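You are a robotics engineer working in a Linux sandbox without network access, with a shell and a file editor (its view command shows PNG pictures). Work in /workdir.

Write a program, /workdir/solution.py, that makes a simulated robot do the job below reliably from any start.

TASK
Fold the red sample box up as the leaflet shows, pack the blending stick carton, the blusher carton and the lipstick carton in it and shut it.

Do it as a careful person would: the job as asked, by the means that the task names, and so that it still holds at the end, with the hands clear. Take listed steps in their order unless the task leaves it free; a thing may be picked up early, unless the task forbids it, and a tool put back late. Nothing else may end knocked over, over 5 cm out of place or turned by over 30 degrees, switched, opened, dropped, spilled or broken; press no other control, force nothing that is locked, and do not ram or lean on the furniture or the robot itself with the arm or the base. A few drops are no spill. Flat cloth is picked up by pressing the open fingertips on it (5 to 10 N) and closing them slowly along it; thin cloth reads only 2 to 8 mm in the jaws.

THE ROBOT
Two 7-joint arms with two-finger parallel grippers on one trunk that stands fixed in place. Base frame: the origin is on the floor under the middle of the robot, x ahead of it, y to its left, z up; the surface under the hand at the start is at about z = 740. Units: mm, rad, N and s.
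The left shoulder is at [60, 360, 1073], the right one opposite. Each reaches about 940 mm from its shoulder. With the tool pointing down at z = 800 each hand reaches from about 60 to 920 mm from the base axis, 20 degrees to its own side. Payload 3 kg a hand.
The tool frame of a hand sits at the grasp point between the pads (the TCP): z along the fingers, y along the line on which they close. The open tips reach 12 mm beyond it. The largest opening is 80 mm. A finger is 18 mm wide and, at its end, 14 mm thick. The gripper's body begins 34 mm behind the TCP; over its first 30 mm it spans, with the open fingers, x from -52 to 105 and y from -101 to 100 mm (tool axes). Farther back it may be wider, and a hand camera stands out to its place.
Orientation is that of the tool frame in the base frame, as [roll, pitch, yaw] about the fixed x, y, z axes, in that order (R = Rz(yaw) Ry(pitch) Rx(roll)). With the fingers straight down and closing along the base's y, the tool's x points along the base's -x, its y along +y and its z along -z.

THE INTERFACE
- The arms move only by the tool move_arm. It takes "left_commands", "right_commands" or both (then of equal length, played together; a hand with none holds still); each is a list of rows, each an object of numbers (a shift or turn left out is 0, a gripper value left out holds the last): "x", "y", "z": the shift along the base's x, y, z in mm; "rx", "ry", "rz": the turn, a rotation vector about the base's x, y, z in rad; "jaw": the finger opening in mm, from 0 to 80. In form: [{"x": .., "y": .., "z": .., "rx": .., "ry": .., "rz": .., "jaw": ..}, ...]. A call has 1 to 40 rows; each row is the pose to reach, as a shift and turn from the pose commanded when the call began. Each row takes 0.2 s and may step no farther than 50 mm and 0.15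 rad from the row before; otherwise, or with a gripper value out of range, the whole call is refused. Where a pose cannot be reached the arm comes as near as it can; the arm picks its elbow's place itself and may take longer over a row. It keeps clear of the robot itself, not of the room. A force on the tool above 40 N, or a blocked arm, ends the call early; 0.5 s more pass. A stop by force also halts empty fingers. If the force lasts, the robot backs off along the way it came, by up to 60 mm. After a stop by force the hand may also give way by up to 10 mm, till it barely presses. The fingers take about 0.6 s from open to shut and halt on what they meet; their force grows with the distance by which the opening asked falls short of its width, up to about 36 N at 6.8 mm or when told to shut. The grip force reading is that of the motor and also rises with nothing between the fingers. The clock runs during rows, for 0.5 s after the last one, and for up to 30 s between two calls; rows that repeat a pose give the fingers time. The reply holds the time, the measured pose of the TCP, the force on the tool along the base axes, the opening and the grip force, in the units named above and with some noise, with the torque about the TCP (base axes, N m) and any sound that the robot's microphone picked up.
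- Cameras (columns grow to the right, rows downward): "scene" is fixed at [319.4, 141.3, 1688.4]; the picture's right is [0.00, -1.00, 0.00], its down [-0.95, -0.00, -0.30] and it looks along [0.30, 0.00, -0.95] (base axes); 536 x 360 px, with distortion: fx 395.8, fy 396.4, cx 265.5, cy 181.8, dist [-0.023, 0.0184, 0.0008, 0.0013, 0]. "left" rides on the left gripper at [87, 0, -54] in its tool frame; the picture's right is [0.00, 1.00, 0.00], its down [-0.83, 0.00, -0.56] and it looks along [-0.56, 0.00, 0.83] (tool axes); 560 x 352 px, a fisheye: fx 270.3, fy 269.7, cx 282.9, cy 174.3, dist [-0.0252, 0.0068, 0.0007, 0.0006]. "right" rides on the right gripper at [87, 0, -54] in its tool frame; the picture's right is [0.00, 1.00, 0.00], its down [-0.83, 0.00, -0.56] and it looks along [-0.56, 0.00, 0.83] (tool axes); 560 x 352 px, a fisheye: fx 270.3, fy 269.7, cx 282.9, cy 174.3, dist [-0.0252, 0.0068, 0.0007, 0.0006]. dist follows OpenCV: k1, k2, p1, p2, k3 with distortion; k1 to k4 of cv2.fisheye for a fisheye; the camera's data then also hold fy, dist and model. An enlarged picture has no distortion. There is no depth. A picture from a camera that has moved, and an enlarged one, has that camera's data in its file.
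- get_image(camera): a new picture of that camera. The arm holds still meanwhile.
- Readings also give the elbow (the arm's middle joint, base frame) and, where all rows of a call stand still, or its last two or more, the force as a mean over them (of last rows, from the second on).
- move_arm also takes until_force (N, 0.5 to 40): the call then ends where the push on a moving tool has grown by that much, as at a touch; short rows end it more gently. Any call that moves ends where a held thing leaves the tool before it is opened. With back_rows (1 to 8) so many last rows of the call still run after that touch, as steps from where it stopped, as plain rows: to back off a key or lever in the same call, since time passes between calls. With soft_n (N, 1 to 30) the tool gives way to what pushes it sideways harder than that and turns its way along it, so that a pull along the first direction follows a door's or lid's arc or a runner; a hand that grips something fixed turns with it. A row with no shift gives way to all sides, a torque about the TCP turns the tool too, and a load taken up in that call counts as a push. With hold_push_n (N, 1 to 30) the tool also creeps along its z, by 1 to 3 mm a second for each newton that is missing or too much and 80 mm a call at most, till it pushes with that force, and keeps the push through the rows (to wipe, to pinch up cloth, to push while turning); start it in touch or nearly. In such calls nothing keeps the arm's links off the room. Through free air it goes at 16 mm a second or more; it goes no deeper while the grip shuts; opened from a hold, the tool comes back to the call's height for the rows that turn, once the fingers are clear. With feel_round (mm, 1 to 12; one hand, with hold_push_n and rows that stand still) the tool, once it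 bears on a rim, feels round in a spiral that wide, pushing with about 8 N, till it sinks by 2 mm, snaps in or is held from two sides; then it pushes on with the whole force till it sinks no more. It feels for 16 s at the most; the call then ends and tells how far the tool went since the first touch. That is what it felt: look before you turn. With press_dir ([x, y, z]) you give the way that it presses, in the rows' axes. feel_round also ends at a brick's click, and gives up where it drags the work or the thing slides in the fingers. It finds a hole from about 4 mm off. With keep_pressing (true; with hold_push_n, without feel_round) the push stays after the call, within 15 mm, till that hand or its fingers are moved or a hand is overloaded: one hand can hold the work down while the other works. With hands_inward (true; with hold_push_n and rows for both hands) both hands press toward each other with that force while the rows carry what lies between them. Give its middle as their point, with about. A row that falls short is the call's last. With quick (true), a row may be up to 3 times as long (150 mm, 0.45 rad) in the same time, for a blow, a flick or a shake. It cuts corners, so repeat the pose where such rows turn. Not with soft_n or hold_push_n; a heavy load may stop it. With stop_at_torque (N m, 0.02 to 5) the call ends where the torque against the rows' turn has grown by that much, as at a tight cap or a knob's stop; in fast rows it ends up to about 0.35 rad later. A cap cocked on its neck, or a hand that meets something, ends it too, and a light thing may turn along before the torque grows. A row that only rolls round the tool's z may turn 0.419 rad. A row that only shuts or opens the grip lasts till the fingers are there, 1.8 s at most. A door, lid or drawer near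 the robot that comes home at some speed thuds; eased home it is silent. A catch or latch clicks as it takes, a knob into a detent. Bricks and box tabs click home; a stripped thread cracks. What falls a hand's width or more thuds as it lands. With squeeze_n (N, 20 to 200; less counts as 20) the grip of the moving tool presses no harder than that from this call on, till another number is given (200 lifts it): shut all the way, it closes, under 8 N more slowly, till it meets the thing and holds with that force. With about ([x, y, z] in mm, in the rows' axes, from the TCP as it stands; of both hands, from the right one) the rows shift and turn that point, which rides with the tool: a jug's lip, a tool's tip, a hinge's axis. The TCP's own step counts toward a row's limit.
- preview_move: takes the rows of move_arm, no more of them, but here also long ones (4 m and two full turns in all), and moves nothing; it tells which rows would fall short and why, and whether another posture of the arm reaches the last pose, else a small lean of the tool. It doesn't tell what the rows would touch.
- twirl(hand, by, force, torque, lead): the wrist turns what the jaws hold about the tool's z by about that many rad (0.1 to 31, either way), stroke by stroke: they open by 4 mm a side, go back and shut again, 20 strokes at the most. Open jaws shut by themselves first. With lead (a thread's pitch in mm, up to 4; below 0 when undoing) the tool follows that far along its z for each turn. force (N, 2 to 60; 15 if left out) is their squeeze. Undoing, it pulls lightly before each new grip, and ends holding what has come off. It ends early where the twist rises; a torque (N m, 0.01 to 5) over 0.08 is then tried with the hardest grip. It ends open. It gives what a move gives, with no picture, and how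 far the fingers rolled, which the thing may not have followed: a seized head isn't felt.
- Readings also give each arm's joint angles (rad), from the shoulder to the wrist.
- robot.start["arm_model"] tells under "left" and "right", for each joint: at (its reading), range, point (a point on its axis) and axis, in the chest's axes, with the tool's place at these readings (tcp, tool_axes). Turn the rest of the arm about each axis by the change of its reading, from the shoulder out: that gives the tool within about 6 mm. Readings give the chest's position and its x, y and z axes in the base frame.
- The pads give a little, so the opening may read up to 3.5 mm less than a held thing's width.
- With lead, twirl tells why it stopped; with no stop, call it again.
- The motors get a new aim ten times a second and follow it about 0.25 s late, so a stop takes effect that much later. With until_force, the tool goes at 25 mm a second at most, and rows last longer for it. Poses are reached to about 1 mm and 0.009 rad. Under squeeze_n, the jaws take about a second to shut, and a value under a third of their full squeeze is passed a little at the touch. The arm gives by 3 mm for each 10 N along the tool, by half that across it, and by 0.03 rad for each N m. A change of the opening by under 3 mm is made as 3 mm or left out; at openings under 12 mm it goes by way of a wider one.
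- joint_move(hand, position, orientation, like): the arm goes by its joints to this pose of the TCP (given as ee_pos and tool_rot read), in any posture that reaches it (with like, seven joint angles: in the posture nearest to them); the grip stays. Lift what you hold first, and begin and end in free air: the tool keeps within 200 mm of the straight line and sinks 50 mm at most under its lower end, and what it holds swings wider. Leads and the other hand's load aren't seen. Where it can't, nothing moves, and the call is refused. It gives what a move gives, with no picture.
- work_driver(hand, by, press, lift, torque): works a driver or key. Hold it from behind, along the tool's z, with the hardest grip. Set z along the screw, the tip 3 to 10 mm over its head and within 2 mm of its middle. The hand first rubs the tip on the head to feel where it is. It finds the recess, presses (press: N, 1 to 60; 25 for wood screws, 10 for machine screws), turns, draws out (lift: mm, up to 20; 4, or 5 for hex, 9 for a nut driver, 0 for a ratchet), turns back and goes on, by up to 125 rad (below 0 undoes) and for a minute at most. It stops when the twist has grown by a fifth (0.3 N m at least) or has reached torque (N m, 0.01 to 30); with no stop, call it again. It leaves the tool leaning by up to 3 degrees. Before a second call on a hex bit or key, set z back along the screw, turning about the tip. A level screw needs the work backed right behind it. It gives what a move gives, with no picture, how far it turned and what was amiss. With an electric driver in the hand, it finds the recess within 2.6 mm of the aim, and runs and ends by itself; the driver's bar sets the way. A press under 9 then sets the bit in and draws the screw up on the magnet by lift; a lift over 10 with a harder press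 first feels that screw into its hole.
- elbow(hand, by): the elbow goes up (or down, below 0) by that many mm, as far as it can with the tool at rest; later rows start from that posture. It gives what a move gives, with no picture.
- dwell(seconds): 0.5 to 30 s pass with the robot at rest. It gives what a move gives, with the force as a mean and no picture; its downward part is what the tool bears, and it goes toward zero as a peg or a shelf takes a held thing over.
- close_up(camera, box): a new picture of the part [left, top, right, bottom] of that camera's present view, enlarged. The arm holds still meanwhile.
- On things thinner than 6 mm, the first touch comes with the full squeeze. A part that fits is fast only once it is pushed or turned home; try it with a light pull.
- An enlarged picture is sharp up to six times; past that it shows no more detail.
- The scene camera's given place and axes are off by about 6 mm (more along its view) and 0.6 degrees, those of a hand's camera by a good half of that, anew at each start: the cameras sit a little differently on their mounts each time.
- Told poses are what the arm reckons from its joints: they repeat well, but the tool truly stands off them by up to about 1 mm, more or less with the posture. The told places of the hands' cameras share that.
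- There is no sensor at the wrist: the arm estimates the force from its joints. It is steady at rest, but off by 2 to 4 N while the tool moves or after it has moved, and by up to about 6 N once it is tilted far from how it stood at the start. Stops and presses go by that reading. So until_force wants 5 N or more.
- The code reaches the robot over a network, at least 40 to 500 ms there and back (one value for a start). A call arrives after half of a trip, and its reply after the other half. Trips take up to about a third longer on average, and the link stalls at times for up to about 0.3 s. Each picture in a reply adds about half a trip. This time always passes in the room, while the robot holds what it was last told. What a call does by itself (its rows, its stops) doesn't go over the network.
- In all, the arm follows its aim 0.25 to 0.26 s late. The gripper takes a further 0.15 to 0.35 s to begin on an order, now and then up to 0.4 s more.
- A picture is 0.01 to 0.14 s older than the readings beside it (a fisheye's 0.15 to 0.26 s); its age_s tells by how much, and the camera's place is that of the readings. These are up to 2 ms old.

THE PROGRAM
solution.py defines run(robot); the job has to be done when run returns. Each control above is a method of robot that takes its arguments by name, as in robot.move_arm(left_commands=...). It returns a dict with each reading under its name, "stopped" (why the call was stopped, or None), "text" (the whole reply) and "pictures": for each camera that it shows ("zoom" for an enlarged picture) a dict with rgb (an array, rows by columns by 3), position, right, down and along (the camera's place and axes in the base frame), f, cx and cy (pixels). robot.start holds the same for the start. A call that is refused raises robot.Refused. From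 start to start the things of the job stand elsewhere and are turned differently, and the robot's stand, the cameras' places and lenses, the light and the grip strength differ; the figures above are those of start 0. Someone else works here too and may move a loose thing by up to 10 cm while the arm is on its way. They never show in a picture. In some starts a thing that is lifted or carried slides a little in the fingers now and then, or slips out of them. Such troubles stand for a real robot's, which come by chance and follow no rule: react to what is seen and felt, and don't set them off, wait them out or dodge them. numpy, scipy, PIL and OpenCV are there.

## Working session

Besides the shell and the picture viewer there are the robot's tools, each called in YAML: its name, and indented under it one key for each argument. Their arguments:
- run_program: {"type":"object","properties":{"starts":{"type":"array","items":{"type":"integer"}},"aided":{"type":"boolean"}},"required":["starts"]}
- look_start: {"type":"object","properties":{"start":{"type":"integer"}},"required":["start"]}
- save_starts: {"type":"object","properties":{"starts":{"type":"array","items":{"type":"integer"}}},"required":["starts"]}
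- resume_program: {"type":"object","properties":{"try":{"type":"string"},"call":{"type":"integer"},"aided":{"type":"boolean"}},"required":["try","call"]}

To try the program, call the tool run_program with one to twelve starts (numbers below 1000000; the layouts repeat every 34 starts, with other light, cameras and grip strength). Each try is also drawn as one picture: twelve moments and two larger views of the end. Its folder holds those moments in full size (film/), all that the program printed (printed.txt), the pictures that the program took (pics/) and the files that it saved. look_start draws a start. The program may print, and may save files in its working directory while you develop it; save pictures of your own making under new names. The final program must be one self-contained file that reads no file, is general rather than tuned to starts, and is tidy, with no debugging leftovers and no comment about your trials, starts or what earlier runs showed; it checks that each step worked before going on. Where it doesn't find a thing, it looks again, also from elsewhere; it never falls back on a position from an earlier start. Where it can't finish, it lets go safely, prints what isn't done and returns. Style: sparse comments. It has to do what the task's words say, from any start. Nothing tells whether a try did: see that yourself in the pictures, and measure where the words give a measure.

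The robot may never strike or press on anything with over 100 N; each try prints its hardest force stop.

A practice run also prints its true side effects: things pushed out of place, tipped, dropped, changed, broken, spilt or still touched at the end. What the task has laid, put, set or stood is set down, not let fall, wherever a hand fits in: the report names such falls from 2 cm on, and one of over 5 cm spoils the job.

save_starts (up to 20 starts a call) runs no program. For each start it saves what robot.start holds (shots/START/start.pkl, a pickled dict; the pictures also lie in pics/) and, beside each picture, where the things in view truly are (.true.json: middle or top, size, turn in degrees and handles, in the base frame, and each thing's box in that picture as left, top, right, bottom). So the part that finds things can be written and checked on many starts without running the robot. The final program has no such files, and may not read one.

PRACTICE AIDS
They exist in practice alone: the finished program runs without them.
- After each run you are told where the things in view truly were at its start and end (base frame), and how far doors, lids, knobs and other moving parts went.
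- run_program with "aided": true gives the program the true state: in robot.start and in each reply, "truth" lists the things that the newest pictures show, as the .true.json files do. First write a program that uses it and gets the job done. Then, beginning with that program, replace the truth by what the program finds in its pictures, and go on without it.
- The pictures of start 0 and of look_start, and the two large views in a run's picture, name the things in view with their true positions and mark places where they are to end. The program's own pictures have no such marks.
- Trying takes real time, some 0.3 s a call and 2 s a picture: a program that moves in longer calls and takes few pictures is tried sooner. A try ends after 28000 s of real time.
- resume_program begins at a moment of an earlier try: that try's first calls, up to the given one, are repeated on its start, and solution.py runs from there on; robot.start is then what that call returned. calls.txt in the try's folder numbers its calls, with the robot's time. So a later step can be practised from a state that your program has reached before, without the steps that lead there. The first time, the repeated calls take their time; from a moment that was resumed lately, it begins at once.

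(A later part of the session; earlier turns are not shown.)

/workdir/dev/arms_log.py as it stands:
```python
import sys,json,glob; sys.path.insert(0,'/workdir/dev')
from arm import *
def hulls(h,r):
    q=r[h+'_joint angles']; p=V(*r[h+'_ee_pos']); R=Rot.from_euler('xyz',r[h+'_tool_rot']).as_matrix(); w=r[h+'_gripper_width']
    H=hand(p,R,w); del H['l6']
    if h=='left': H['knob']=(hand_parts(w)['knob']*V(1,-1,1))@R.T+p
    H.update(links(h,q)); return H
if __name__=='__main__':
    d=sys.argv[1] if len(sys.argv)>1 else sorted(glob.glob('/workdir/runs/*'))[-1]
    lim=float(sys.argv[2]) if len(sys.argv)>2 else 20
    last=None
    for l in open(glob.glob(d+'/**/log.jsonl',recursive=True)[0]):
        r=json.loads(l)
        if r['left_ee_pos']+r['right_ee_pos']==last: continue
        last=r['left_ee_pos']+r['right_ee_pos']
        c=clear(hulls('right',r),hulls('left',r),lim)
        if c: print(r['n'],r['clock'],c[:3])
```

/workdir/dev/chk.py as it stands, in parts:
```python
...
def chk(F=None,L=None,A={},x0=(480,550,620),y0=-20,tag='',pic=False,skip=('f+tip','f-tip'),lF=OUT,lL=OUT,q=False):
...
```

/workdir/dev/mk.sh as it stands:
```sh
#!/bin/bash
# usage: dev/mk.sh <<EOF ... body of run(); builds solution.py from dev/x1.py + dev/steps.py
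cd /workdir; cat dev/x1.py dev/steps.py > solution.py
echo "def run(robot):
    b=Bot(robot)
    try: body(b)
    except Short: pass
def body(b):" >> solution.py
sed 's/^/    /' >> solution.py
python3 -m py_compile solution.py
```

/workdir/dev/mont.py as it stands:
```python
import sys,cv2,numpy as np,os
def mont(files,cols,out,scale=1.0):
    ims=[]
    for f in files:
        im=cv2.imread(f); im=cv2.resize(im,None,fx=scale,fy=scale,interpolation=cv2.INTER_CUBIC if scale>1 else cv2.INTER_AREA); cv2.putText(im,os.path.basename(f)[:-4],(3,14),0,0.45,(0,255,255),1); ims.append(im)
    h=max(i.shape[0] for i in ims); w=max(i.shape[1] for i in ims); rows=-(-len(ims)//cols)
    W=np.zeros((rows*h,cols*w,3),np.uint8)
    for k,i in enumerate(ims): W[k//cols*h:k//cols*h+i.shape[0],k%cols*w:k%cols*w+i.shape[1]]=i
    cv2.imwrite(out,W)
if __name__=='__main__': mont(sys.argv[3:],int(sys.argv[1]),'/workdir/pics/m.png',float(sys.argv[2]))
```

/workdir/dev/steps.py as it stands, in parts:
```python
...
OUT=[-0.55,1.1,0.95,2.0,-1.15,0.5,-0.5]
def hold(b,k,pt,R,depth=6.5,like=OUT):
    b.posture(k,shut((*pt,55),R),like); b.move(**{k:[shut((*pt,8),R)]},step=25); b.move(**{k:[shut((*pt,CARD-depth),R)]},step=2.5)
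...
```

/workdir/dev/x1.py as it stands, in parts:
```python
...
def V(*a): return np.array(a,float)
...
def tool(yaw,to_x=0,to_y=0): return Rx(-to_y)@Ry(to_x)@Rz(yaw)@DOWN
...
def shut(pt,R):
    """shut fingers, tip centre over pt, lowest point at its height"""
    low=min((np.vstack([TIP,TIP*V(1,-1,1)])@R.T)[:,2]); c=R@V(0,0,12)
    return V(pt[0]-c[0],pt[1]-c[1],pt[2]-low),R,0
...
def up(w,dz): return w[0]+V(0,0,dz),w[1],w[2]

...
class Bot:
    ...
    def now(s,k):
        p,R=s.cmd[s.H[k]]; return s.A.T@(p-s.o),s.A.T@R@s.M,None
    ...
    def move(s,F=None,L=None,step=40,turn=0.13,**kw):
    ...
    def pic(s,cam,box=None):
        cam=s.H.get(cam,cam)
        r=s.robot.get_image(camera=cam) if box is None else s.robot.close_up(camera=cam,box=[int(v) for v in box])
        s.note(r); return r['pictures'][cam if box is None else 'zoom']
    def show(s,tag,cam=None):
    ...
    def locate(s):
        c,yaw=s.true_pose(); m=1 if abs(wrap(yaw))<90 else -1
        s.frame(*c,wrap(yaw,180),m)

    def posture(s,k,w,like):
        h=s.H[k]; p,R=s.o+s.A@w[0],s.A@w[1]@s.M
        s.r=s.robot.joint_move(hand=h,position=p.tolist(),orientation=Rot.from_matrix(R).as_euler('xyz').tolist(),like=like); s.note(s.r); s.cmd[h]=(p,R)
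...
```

View /workdir/runs/025_start30/film.png

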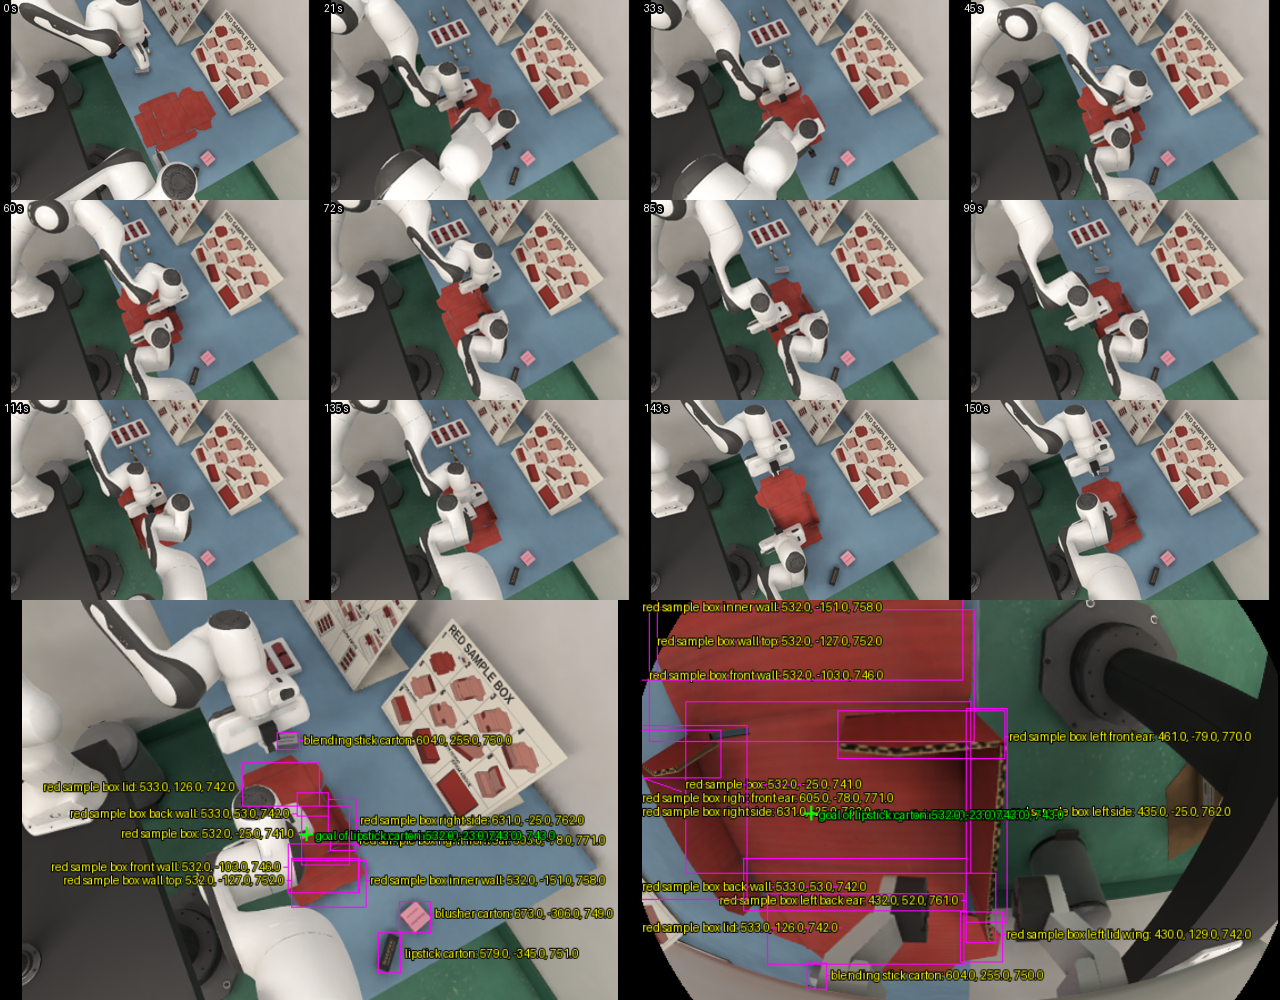

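```bash
cd /workdir; python3 dev/arms_log.py $(ls -d runs/*|tail -1) 12; ls runs/025_start30/pics; cat runs/025_start30/calls.txt | tail -70 | cut -c1-100
```

```text
026_scene.json
026_scene.png
034_left.json
034_left.png
052_left.json
052_left.png
072_right.json
072_right.png
081_right.json
081_right.png
094_right.json
094_right.png
095_scene.json
095_scene.png
099_scene.json
099_scene.png
9 20.8 s move_arm
10 22.1 s move_arm
11 22.2 s get_image
12 23.6 s move_arm
13 24.7 s move_arm
14 27.7 s move_arm
15 28.9 s move_arm
16 29.1 s get_image
17 30.3 s move_arm
18 31.5 s move_arm
19 33.2 s move_arm
20 34.4 s move_arm
21 34.5 s get_image
22 35.8 s move_arm
23 38.9 s joint_move
24 39.9 s move_arm
25 41.5 s move_arm
26 42.6 s move_arm
27 44.2 s joint_move
28 44.3 s get_image
29 45.3 s move_arm
30 52.5 s move_arm
31 54.0 s move_arm
32 60.0 s move_arm
33 64.4 s move_arm
34 66.8 s move_arm
35 68.7 s move_arm
36 69.8 s joint_move
37 70.8 s move_arm
38 72.4 s move_arm
39 74.9 s move_arm
40 76.8 s joint_move
41 76.8 s get_image
42 77.8 s move_arm
43 85.0 s move_arm
44 86.6 s move_arm
45 92.6 s move_arm
46 97.0 s move_arm
47 99.5 s move_arm
48 101.5 s move_arm
49 103.1 s move_arm
50 104.3 s joint_move
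51 105.2 s move_arm
52 106.6 s move_arm
53 108.0 s move_arm
54 108.9 s joint_move
55 109.9 s move_arm
56 109.9 s get_image
57 114.3 s move_arm
58 116.6 s move_arm
59 119.6 s move_arm
60 121.3 s move_arm
61 122.5 s joint_move
62 123.5 s move_arm
63 123.5 s get_image
64 127.9 s move_arm
65 129.7 s move_arm
66 132.7 s move_arm
67 134.1 s move_arm
68 135.2 s joint_move
69 136.4 s move_arm
70 137.7 s move_arm
71 139.7 s move_arm
72 143.2 s move_arm
73 143.3 s get_image
74 143.4 s get_image
75 147.1 s move_arm
76 148.2 s move_arm
77 149.4 s move_arm
78 149.5 s get_image
```

View /workdir/pics/leaf.png

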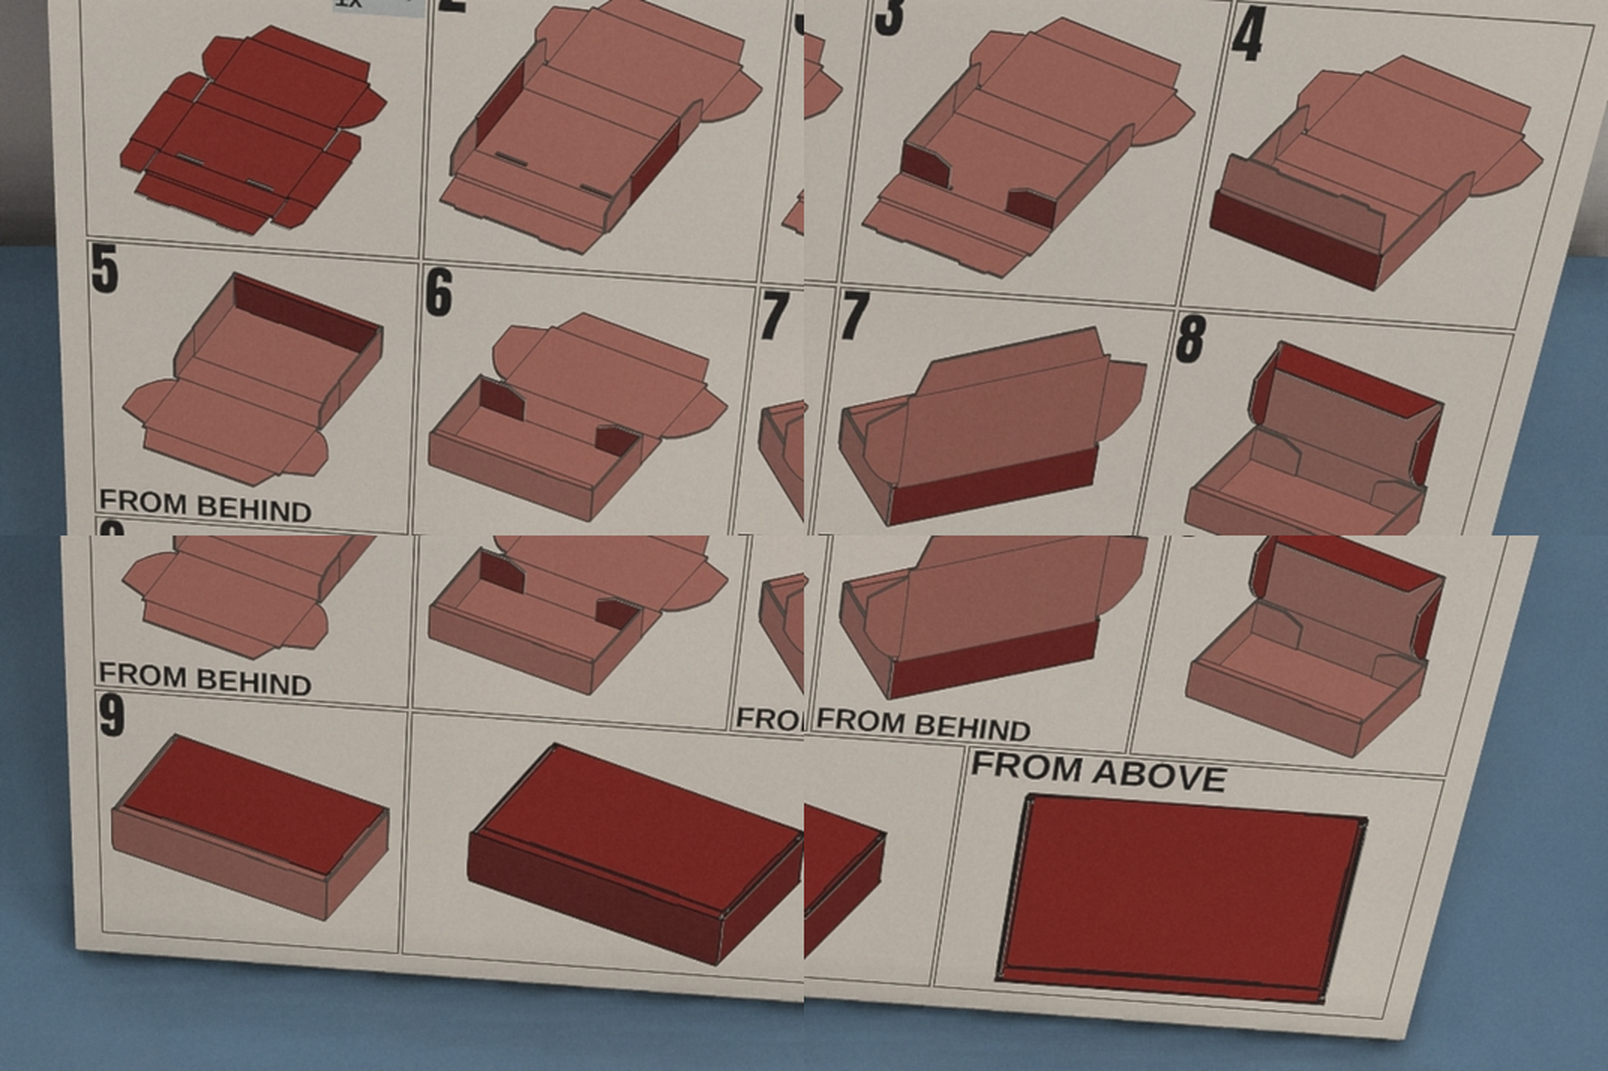

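```bash
cd /workdir
cat dev/chk.py; sed -n 1,200p dev/model.py | head -120
```

```text
import sys; sys.path.insert(0,'/workdir/dev')
from arm import *
from x1 import tool,shut,pad,up,cos,sin,touching
LO,HI=np.array(AM['left']['range']).T
def near(h,p,R,like,q=None):
    q=np.array(like if q is None else q,float)
    for i in range(45):
        t,Rt,P,A=fk(h,q); e=np.r_[(p-t)/300,Rot.from_matrix(R@Rt.T).as_rotvec()]
        J=np.vstack([np.cross(A,t-P).T/300,A.T]); Ji=J.T@np.linalg.inv(J@J.T+1e-5*np.eye(6))
        dq=Ji@e+((np.eye(7)-Ji@J)@(np.array(like)-q)*0.4 if i<38 else 0); dq*=min(1,0.3/max(1e-9,np.abs(dq).max())); q=np.clip(q+dq,LO,HI)
    return q,np.linalg.norm(e[:3])*300+np.degrees(np.linalg.norm(e[3:])),np.minimum(q-LO,HI-q).min()
def hulls(h,p,R,w,q):
    H=hand(p,R,w); del H['l6']
    if h=='left': H['knob']=(hand_parts(w)['knob']*V(1,-1,1))@R.T+p
    H.update(links(h,q)); return H
OUT=[-0.45,1.0,0.85,2.0,-1.0,0.4,-0.55]
OUT2=[-0.7,1.25,1.1,2.0,-1.4,0.7,-0.35]
def chk(F=None,L=None,A={},x0=(480,550,620),y0=-20,tag='',pic=False,skip=('f+tip','f-tip'),lF=OUT,lL=OUT,q=False):
    s=tag+' '
    for x in x0:
        o=V(x,y0,740); Hs={}; s+=f'|{x}:'
        for k,h,w,like in (('F','right',F,lF),('L','left',L,lL)):
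            if w is None: continue
            r=near(h,w[0]+o,w[1],like); Hs[k]={n:P-o for n,P in hulls(h,w[0]+o,w[1],w[2],r[0]).items()}
            s+=f" {k}{'!!' if r[1]>1 else ''}m{r[2]:.1f}"
            if q: s+=str(r[0].round(2).tolist()).replace(' ','')
        if len(Hs)==2: s+=' '+str(clear(Hs['F'],Hs['L'],50)[:1]).replace("'",'').replace(' ','')
    for k in Hs:
        low=min((P[:,2].min(),n) for n,P in Hs[k].items() if n[0]!='f')
        s+=f' |{k} low{low[0]:.0f}{low[1]}'+str([c for c in clear({n:P for n,P in Hs[k].items() if n not in skip and not (n[0]=="f" and not A)},box(A),8)][:3]).replace("'",'').replace(' ','')
    print(s)
    if pic: cv2.imwrite('/workdir/pics/m.png',draw([(box(A),RED)]+[(H,c) for H,c in zip(Hs.values(),(GREY,BLUE))],S=pic if pic is not True else 1.0))
import numpy as np, cv2, itertools
from scipy.spatial import ConvexHull, cKDTree
from scipy.spatial.transform import Rotation as Rot
def Rz(a): return Rot.from_euler('z',a,degrees=True).as_matrix()
def Ry(a): return Rot.from_euler('y',a,degrees=True).as_matrix()
def Rx(a): return Rot.from_euler('x',a,degrees=True).as_matrix()
DOWN=np.diag([-1.,1,-1])
def V(*a): return np.array(a,float)
def cyl(r,z0,z1,c=(0,0)): return np.array([(c[0]+r*np.cos(a),c[1]+r*np.sin(a),z) for a in np.arange(12)*np.pi/6 for z in (z0,z1)])
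def hand_parts(w):
    P={}
    for s,n in ((1,'f+'),(-1,'f-')):
        pts=[(x,y,z) for x in (-9,9) for y,z in ((0,9),(14.5,9),(0,-6))]+[(x,y,12) for x in (-6,6) for y in (0,13.5)]
        P[n+'tip']=np.array([(x,s*(y+w/2),z) for x,y,z in pts])
        pts=[(x,y,z) for x in (-9,9) for y,z in ((7,9),(14.5,9))]+[(x,y,z) for x in (-10.5,10.5) for y,z in ((26.4,-24),(26.4,-36),(4,-24),(4,-36))]
        P[n]=np.array([(x,s*(y+w/2),z) for x,y,z in pts])
    P['body']=np.array([(sx*x,sy*y,z) for sx in (-1,1) for sy in (-1,1) for x,y,z in ((19,100,-34),(22,102,-45),(27,100,-92),(32,40,-100),(32,30,-126))])
    Rc=np.array([[0,1,0],[-.83,0,-.56],[-.56,0,.83]]).T
    P['cam']=np.array([V(87,0,-54)+Rc@V(x,y,z) for x in (-14,14) for y in (-14,14) for z in (-24,2)])
    P['stalk']=np.array([(x,y,z+dz) for x,z in ((30,-92),(92,-68)) for y in (-5,5) for dz in (-5,5)])
    P['l7']=cyl(45,-100,-157)
    P['knob']=np.vstack([cyl(22,-108,-150,(45,-45)),cyl(30,-108,-150)])
    P['l6']=cyl(56,-157,-275)
    return P
def hand(p,R,w): return {k:v@R.T+p for k,v in hand_parts(w).items()}
T=2.8
def mirror(p): return [(-x,y) for x,y in p]
_side=[(91.5,-53.2),(134.7,-53.2),(134.7,53.2),(91.5,53.2)]
_fe=[(94.5,-53.2),(94.5,-107.5),(123,-107.5),(133,-88),(133,-53.2)]
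_be=[(94.5,53.2),(133,53.2),(133,83),(123,102.5),(94.5,102.5)]
_w=[(86.8,105),(93,106.5),(100,111),(108,120),(116,132),(122,144),(122,182),(86.8,195.5)]
PANELS={'base':(None,None,None,[(-91.5,-56.5),(91.5,-56.5),(91.5,56.5),(-91.5,56.5)]),
'rs':('base',(91.5,0),(0,-1),_side),'ls':('base',(-91.5,0),(0,1),mirror(_side)),
'rfe':('rs',(0,-53.2),(-1,0),_fe),'lfe':('ls',(0,-53.2),(-1,0),mirror(_fe)),
'rbe':('rs',(0,53.2),(1,0),_be),'lbe':('ls',(0,53.2),(1,0),mirror(_be)),
'fw':('base',(0,-56.5),(-1,0),[(-92.7,-56.5),(-92.7,-99.5),(92.7,-99.5),(92.7,-56.5)]),
'wt':('fw',(0,-99.5),(-1,0),[(-88.5,-99.5),(-88.5,-106.2),(88.5,-106.2),(88.5,-99.5)]),
'iw':('wt',(0,-106.2),(-1,0),[(-88.5,-106.2),(-86,-146),(-66,-149),(66,-149),(86,-146),(88.5,-106.2)]),
'bw':('base',(0,56.5),(1,0),[(-91.5,56.5),(91.5,56.5),(91.5,99.7),(-91.5,99.7)]),
'l':('bw',(0,99.7),(1,0),[(-87.5,99.7),(87.5,99.7),(87.5,202.9),(-87.5,202.9)]),
'lf':('l',(0,202.9),(1,0),[(-82,202.9),(82,202.9),(71,237),(-71,237)]),
'rlw':('l',(86.8,0),(0,-1),_w),'llw':('l',(-86.8,0),(0,1),mirror(_w))}
def tf(name,A):
    par,piv,ax,_=PANELS[name]
    if par is None: return np.eye(3),np.zeros(3)
    R0,t0=tf(par,A); R=Rot.from_rotvec(V(*ax,0)*np.radians(A.get(name,0))).as_matrix(); c=V(*piv,T/2)
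    return R0@R,R0@(c-R@c)+t0
def box(A):
    o={}
    for n,(_,_,_,poly) in PANELS.items():
        R,t=tf(n,A); o[n]=np.array([(x,y,z) for x,y in poly for z in (0,T)])@R.T+t
    return o
def dist(A,B,it=60):
    """GJK-like distance of two convex hulls (0 when they meet)"""
    from scipy.optimize import nnls
    D=(A[:,None]-B[None]).reshape(-1,3)
    k=1e3
    w,_=nnls(np.vstack([D.T,k*np.ones(len(D))]),V(0,0,0,k),maxiter=2000)
    return float(np.linalg.norm(w@D/w.sum()))
def clear(H,G,lim=25):
    o=[]
    for a,A in H.items():
        for b,B in G.items():
            if np.linalg.norm(np.maximum(0,np.maximum(A.min(0)-B.max(0),B.min(0)-A.max(0))))>lim: continue
            d=dist(A,B)
            if d<lim: o.append((round(d,1),a,b))
    return sorted(o)
def at(pt,R,local=(0,0,12)): return V(*pt)-R@V(*local)
def draw(sets,views=((0,0),(90,0),(0,90),(35,30)),S=1.3,size=420,c=(0,0,80)):
    ims=[]
    for az,el in views:
        M=Rx(el-90)@Rz(-az); im=np.full((size,size,3),255,np.uint8); faces=[]
        for parts,col in sets:
            for P in parts.values():
                Q=(P-V(*c))@M.T; h=ConvexHull(Q)
                for s,e in zip(h.simplices,h.equations):
                    if e[2]>0: faces.append((Q[s],e,col))
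        zb=np.full((size,size),-1e9); Y,X=np.mgrid[:size,:size]; X=(X-size/2)/S; Y=(size/2-Y)/S
        for q,e,col in faces:
            if e[2]<1e-3: continue
            m=np.zeros((size,size),np.uint8); cv2.fillConvexPoly(m,np.round(np.c_[q[:,0]*S+size/2,size/2-q[:,1]*S]).astype(np.int32),1)
            ii=np.nonzero(m); z=np.clip(-(e[3]+e[0]*X[ii]+e[1]*Y[ii])/e[2],q[:,2].min(),q[:,2].max()); k=z>zb[ii]; ii=(ii[0][k],ii[1][k]); zb[ii]=z[k]
            im[ii]=np.array(col)*(0.55+0.45*abs(e[:3]@V(.3,.5,.81)))
        ed=(np.abs(cv2.Laplacian(np.clip(zb,-500,500),cv2.CV_64F))>3); im[ed]=im[ed]//2
        ims.append(im)
    return np.hstack(ims)
RED,GREY,BLUE=(60,60,230),(200,200,200),(240,190,140)
```

```bash
cd /workdir; cat >> dev/steps.py <<'EOF'
def by(local,pt,R,jaw=0):
    """the pose that brings this point of the tool to pt"""
    return V(*pt)-R@V(*local),R,jaw
def front_up(b):
    hold(b,'L',(0,42),tool(-90,0,26),5.5)
    R=tool(90,0,-25)
    def at(y,z): return by((-9,0,9),(0,y,z),R)
    b.move(F=[at(-160,80)]); b.posture('F',at(-155,50),OUT); b.pic('F')
    b.move(F=[at(-152,11)],step=15)
    b.move(F=[at(-137,11),at(-128,23)],step=3); b.show('25')
    b.move(F=[at(-109,48),at(-83,60),at(-64,42),at(-53,37)],step=5); b.show('up')
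    b.move(F=[at(-100,37),at(-140,50),at(-150,100)],step=15); b.show('rest')
def roll_in(b):
    def at(y,z,lean,jaw): return by((0,-jaw/2,12),(0,y,z),tool(0,0,-lean),jaw)
    b.posture('F',at(-185,70,32,41),OUT); b.move(F=[at(-175,34,32,41)],step=15); b.show('ready','F')
    b.move(F=[at(-115,37,32,41),at(-85,36,32,41)],step=6); b.show('bent')
    b.move(F=[at(-58,29,32,41)],step=4); b.show('level','F'); b.pic('L')
    b.move(F=[at(-58,25,20,32),at(-58,21,10,23)],step=3,turn=0.04); b.show('down','F')
    b.move(L=[up(b.now('L'),15),(b.now('L')[0]+V(0,50,50),b.now('L')[1],None)],step=15)
    b.move(F=[at(-58,20,0,10)],step=3,turn=0.04); b.show('near')
    b.move(F=[(at(-58,20,0,10)[0],tool(0),0)]); b.show('pinched')
    b.move(F=[(at(-58,20,0,10)[0],tool(0),30)]); b.move(F=[up(b.now('F'),60)],step=20); b.show('done','F')
EOF
cat > /tmp/c.py <<'EOF'
import sys; sys.path.insert(0,'/workdir/dev')
from chk import *
def by(local,pt,R,jaw=0): return V(*pt)-R@V(*local),R,jaw
L=shut((0,42,1),tool(-90,0,26))
def at(y,z,lean,jaw): return by((0,-jaw/2,12),(0,y,z),tool(0,0,-lean),jaw)
A=dict(rs=80,ls=80,rfe=90,lfe=90,fw=90)
chk(F=by((-9,0,9),(0,-53,37),tool(90,0,-25)),L=L,A=A,tag='4')
chk(F=by((-9,0,9),(0,-152,11),tool(90,0,-25)),L=L,A=dict(A,fw=13),tag='4a')
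chk(F=at(-175,34,32,41),L=L,A=dict(A,fw=48),q=True)
chk(F=at(-58,29,32,41),L=L,A=dict(A,wt=45,iw=45))
chk(F=at(-58,25,20,32),L=L,A=dict(A,wt=60,iw=60))
chk(F=at(-58,21,10,23),L=L,A=dict(A,wt=75,iw=75))
chk(F=at(-58,20,0,10),L=L,A=dict(A,wt=90,iw=90),q=True)
EOF
python3 /tmp/c.py
```

```text
4 |480: Fm0.7 Lm0.7 []|550: Fm0.7 Lm0.7 []|620: Fm0.6 Lm0.5 [] |F low40cam[(0.0,f+,fw),(0.0,f+,wt),(0.0,f-,fw)] |L low12cam[(0.0,body,lbe),(0.0,body,rbe),(0.0,f+,base)]
4a |480: Fm0.6 Lm0.7 []|550: Fm0.7 Lm0.7 []|620: Fm0.6 Lm0.5 [] |F low14cam[] |L low12cam[(0.0,body,lbe),(0.0,body,rbe),(0.0,f+,base)]
 |480: Fm0.5[-0.91,0.77,0.96,2.58,-0.4,0.13,0.3] Lm0.7[-0.38,0.93,0.76,2.24,-1.12,0.15,-0.34] []|550: Fm0.7[-0.84,0.85,0.94,2.36,-0.37,0.26,0.28] Lm0.7[-0.44,1.07,0.85,2.06,-1.01,0.32,-0.54] []|620: Fm0.8[-0.75,0.94,0.91,2.12,-0.36,0.4,0.25] Lm0.5[-0.43,1.19,0.91,1.84,-0.91,0.47,-0.71] [] |F low31body[] |L low12cam[(0.0,body,lbe),(0.0,body,rbe),(0.0,f+,base)]
 |480: Fm0.6 Lm0.7 [(31.8,body,l7)]|550: Fm0.7 Lm0.7 [(31.8,body,l7)]|620: Fm0.8 Lm0.5 [(31.8,body,l7)] |F low26body[(6.4,f+,iw),(7.6,f-,fw)] |L low12cam[(0.0,body,lbe),(0.0,body,rbe),(0.0,f+,base)]
 |480: Fm0.6 Lm0.7 [(18.0,body,l7)]|550: Fm0.8 Lm0.7 [(18.0,body,l7)]|620: Fm0.9 Lm0.5 [(18.0,body,l7)] |F low39body[(7.1,f+,iw),(7.7,f-,fw)] |L low12cam[(0.0,body,lbe),(0.0,body,rbe),(0.0,f+,base)]
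 |480: Fm0.7 Lm0.7 [(9.0,body,body)]|550: Fm0.9 Lm0.7 [(9.0,body,body)]|620: Fm0.9 Lm0.5 [(9.0,body,body)] |F low51body[(7.5,f-,fw)] |L low12cam[(0.0,body,lbe),(0.0,body,rbe),(0.0,f+,base)]
 |480: Fm0.7[-0.03,0.58,0.54,2.29,-0.72,0.44,1.1] Lm0.7[-0.38,0.93,0.76,2.24,-1.12,0.15,-0.34] [(0.6,body,body)]|550: Fm1.0[-0.07,0.69,0.56,2.08,-0.69,0.56,0.99] Lm0.7[-0.44,1.07,0.85,2.06,-1.01,0.32,-0.54] [(0.6,body,body)]|620: Fm0.9[-0.07,0.82,0.57,1.84,-0.68,0.68,0.89] Lm0.5[-0.43,1.19,0.91,1.84,-0.91,0.47,-0.71] [(0.6,body,body)] |F low66body[(5.1,f-,fw),(5.4,f+,iw),(6.4,f-,wt)] |L low12cam[(0.0,body,lbe),(0.0,body,rbe),(0.0,f+,base)]
```

```bash
cd /workdir; sed -i "s/hold(b,'L',(0,42),tool(-90,0,26),5.5)/hold(b,'L',(0,44),tool(-90,0,25),5.5)/; s/at(-58,21,10,23)/at(-58,22,13,25)/" dev/steps.py
dev/mk.sh <<'EOF'
b.pic('scene'); b.locate()
b.move(F=[shut((-40,-130,100),tool(90,0,-15))]); b.move(L=[shut((0,80,90),tool(-90,0,20))])
front_up(b); roll_in(b)
b.move(F=[shut((0,-200,150),tool(0,0,-15))],L=[shut((0,200,150),tool(-90))]); b.show('end','scene')
EOF
```

```text
(no output)
```

resume_program:
  try: "025_start30"
  call: 78
  aided: true

```text
start 30: the program ran to its end; ended at 168 s after 14 calls; force stops 1, the hardest at 40 N; side effects: sample box is still touched; sample box roll is still touched; picture: runs/026_start30/film.png
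truly, at the start (base frame, mm): red sample box middle [597.0, -58.0, 741.0], turned -93.0 degrees; blending stick carton middle [604.0, 255.0, 750.0], turned -19.0 degrees; red sample box inside top [599.0, -58.0, 743.0], turned -93.0 degrees; blusher carton middle [673.0, -306.0, 749.0], turned -168.0 degrees; lipstick carton middle [579.0, -345.0, 751.0], turned 42.0 degrees; red sample box left front ear middle [523.0, 59.0, 741.0], turned to -0.0 degrees (shut 90.0, open 0.0); red sample box left side middle [603.0, 55.0, 741.0], turned to 0.0 degrees (shut 90.0, open 0.0); gold applicator head middle [607.0, 344.0, 762.0], turned -78.0 degrees; red sample box right front ear middle [511.0, -167.0, 741.0], turned to -0.0 degrees (shut 90.0, open 0.0); red sample box left back ear middle [680.0, 51.0, 741.0], turned to 0.0 degrees (shut 90.0, open 0.0); red sample box right side middle [592.0, -171.0, 741.0], turned to 0.0 degrees (shut 90.0, open 0.0); gold applicator head middle [688.0, 347.0, 762.0], turned -96.0 degrees; gold applicator head middle [605.0, 408.0, 762.0], turned -91.0 degrees; red sample box front wall middle [519.0, -54.0, 741.0], turned to -0.0 degrees (shut 90.0, open 0.0); red sample box wall top middle [494.0, -53.0, 741.0], turned to -0.0 degrees (shut 90.0, open 0.0); red sample box left lid wing middle [756.0, 36.0, 741.0], turned to 0.0 degrees (shut 90.0, open 0.0)
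truly, at the end (base frame, mm): red sample box middle [534.0, 1.0, 741.0], turned 0.0 degrees; blending stick carton middle [604.0, 258.0, 750.0], turned -18.0 degrees; red sample box inside top [534.0, 3.0, 743.0], turned 0.0 degrees; blusher carton middle [673.0, -306.0, 749.0], turned -168.0 degrees; lipstick carton middle [579.0, -345.0, 751.0], turned 42.0 degrees; red sample box inner wall middle [534.0, -88.0, 805.0], turned to 1.3 degrees (shut 90.0, open 0.0); red sample box wall top middle [534.0, -78.0, 782.0], turned to 6.3 degrees (shut 90.0, open 0.0); red sample box front wall middle [534.0, -66.0, 760.0], turned to 59.9 degrees (shut 90.0, open 0.0); red sample box back wall middle [534.0, 80.0, 741.0], turned to 0.0 degrees (shut 90.0, open 0.0); red sample box left front ear middle [461.0, -52.0, 770.0], turned to 88.4 degrees (shut 90.0, open 0.0); red sample box right front ear middle [606.0, -51.0, 770.0], turned to 91.4 degrees (shut 90.0, open 0.0); red sample box right side middle [632.0, 1.0, 762.0], turned to 71.6 degrees (shut 90.0, open 0.0); red sample box left side middle [435.0, 2.0, 762.0], turned to 71.4 degrees (shut 90.0, open 0.0); red sample box right back ear middle [634.0, 79.0, 761.0], turned to -4.9 degrees (shut 90.0, open 0.0); red sample box left back ear middle [432.0, 79.0, 761.0], turned to -8.9 degrees (shut 90.0, open 0.0); red sample box lid middle [534.0, 153.0, 742.0], turned to 0.0 degrees (shut 90.0, open 0.0)
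truly, parts that move: red sample box left front ear turns from 90 (shut) to 0 (open) degrees: -0 at the start, -23 to 168 on the way, 88.4 at the end; red sample box left side turns from 90 (shut) to 0 (open) degrees: 0 at the start, 0 to 145.6 on the way, 71.4 at the end; red sample box right front ear turns from 90 (shut) to 0 (open) degrees: -0 at the start, -16.5 to 170.7 on the way, 91.4 at the end; red sample box left back ear turns from 90 (shut) to 0 (open) degrees: 0 at the start, -23 to 0.2 on the way, -8.9 at the end; red sample box right side turns from 90 (shut) to 0 (open) degrees: 0 at the start, 0 to 142.8 on the way, 71.6 at the end; red sample box front wall turns from 90 (shut) to 0 (open) degrees: -0 at the start, -0 to 97.8 on the way, 59.9 at the end; red sample box wall top turns from 90 (shut) to 0 (open) degrees: -0 at the start, -0 to 6.4 on the way, 6.3 at the end; red sample box left lid wing turns from 90 (shut) to 0 (open) degrees: 0 at the start, 0 to 0.2 on the way, 0.2 at the end
[25] F:e[1,-5,2]F[1,-11,4] L:e[1,1,7]F[-3,5,17] fw=19 iw=6 lbe=-9 lfe=87 ls=74 rbe=-5 rfe=90 rs=71 wt=6 box[1,1,1] 0 t0
[up] F:e[0,3,16]F[-5,1,38] L:e[2,2,7]F[0,6,16] fw=98 iw=2 lbe=-9 lfe=123 ls=72 rbe=-5 rfe=122 rs=72 wt=6 box[2,1,1] 0 t0
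STOP stopped in row 2 (right hand): the force on the tool passed its limit at 40 N (the readings are from after the stop); the commanded pose is now the measured one
[stopped] F:e[0,0,0]F[1,-1,-1] fw=60 lbe=-9 lfe=89 ls=71 rbe=-5 rfe=92 rs=72 wt=6 box[2,26,2] 0 t0
```

```bash
cd /workdir; cat runs/026_start30/calls.txt | tail -16; ls runs/026_start30/pics runs/026_start30/film; python3 dev/mont.py 2 1.3 runs/026_start30/pics/*right.png runs/026_start30/film/1[01]*.png; python3 dev/arms_log.py $(ls -d runs/*|tail -1) 12
```

```text
77 149.4 s move_arm
78 149.5 s get_image
79 149.6 s get_image
80 151.0 s move_arm
81 152.3 s move_arm
82 153.3 s joint_move
83 154.3 s move_arm
84 155.8 s move_arm
85 156.8 s move_arm
86 157.9 s joint_move
87 157.9 s get_image
88 159.2 s move_arm
89 161.7 s move_arm
90 166.7 s move_arm
91 167.6 s move_arm
92 167.6 s get_image
runs/026_start30/film:
00_33s.png
01_44s.png
02_60s.png
03_72s.png
04_85s.png
05_99s.png
06_114s.png
07_128s.png
08_143s.png
09_150s.png
10_167s.png
11_168s.png

runs/026_start30/pics:
101_scene.json
101_scene.png
102_scene.json
102_scene.png
111_right.json
111_right.png
117_scene.json
117_scene.png
```

View /workdir/pics/m.png

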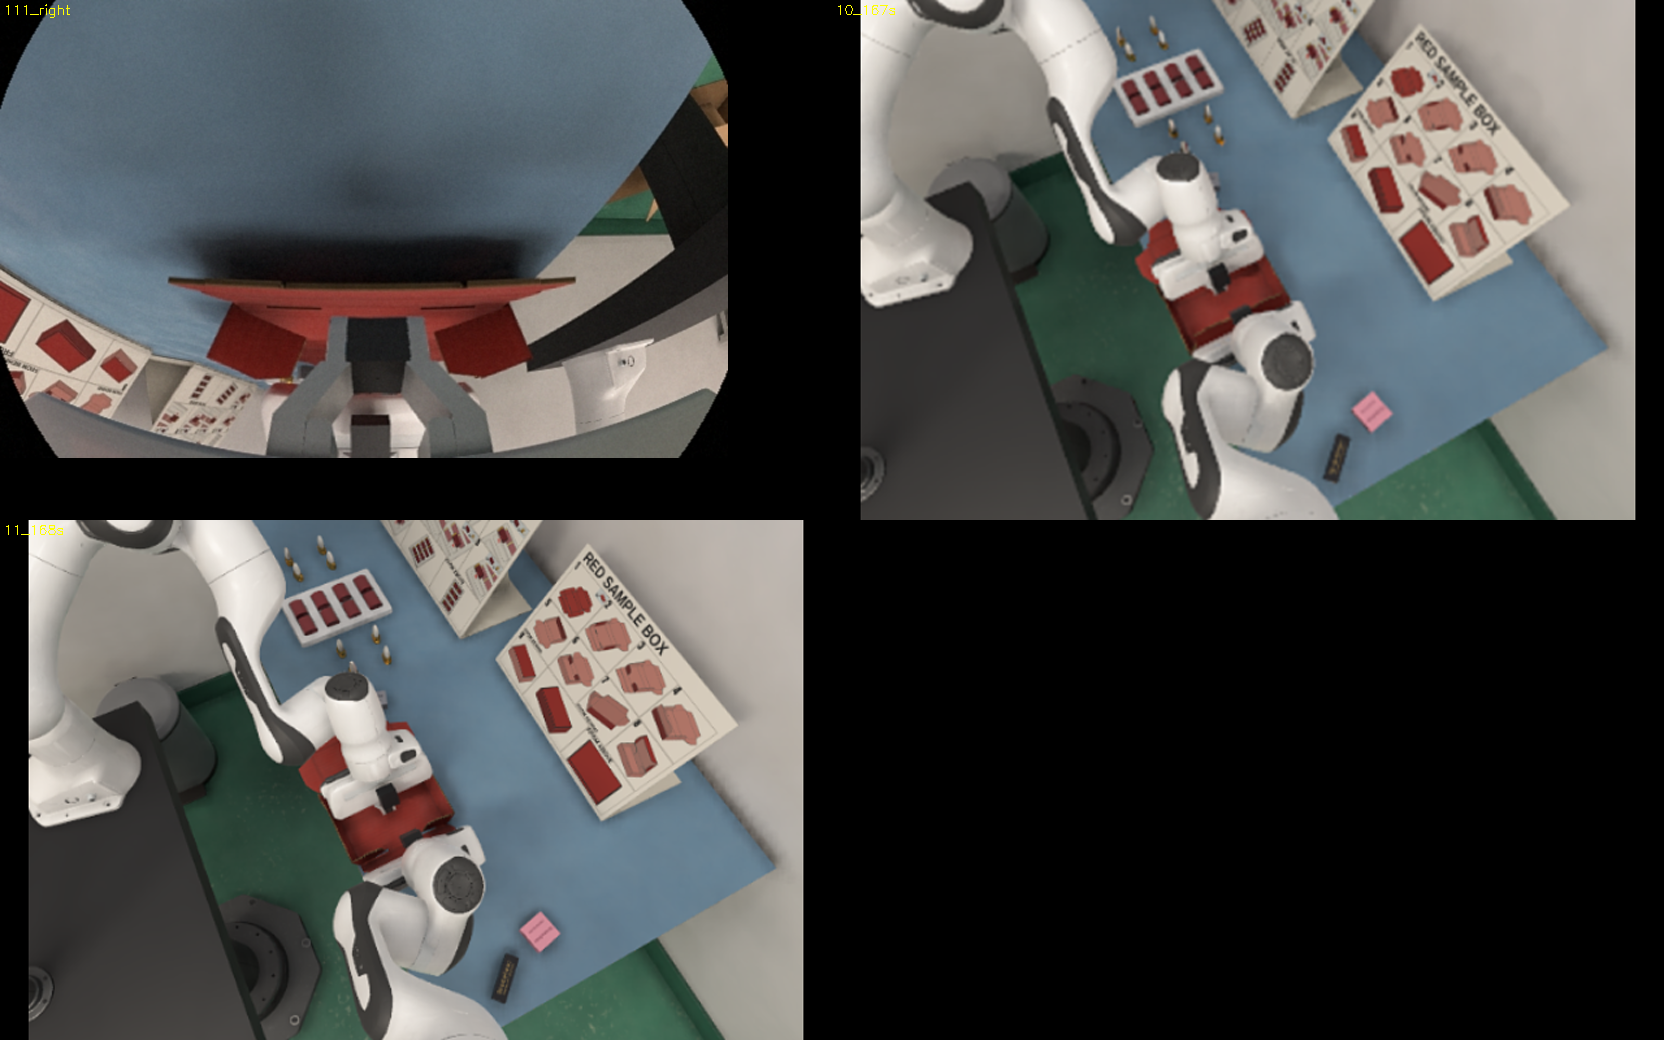

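```bash
cd /workdir; python3 - <<'EOF'
s=open('dev/steps.py').read()
s=s.replace("at(-137,11),at(-128,23)],step=3)","at(-137,11),at(-131,24)],step=3)")
s=s.replace("[at(-109,48),at(-83,60),at(-64,42),at(-53,37)],step=5","[at(-112,49),at(-85,62),at(-66,60),at(-50,57)],step=5")
s=s.replace("[at(-100,37),at(-140,50),at(-150,100)],step=15","[at(-100,60),at(-135,66),at(-150,100)],step=15")
open('dev/steps.py','w').write(s)
EOF
dev/mk.sh <<'EOF'
b.pic('scene'); b.locate()
b.move(F=[shut((-40,-130,100),tool(90,0,-15))]); b.move(L=[shut((0,80,90),tool(-90,0,20))])
front_up(b); roll_in(b)
b.move(F=[shut((0,-200,150),tool(0,0,-15))],L=[shut((0,200,150),tool(-90))]); b.show('end','scene')
EOF
```

```text
(no output)
```

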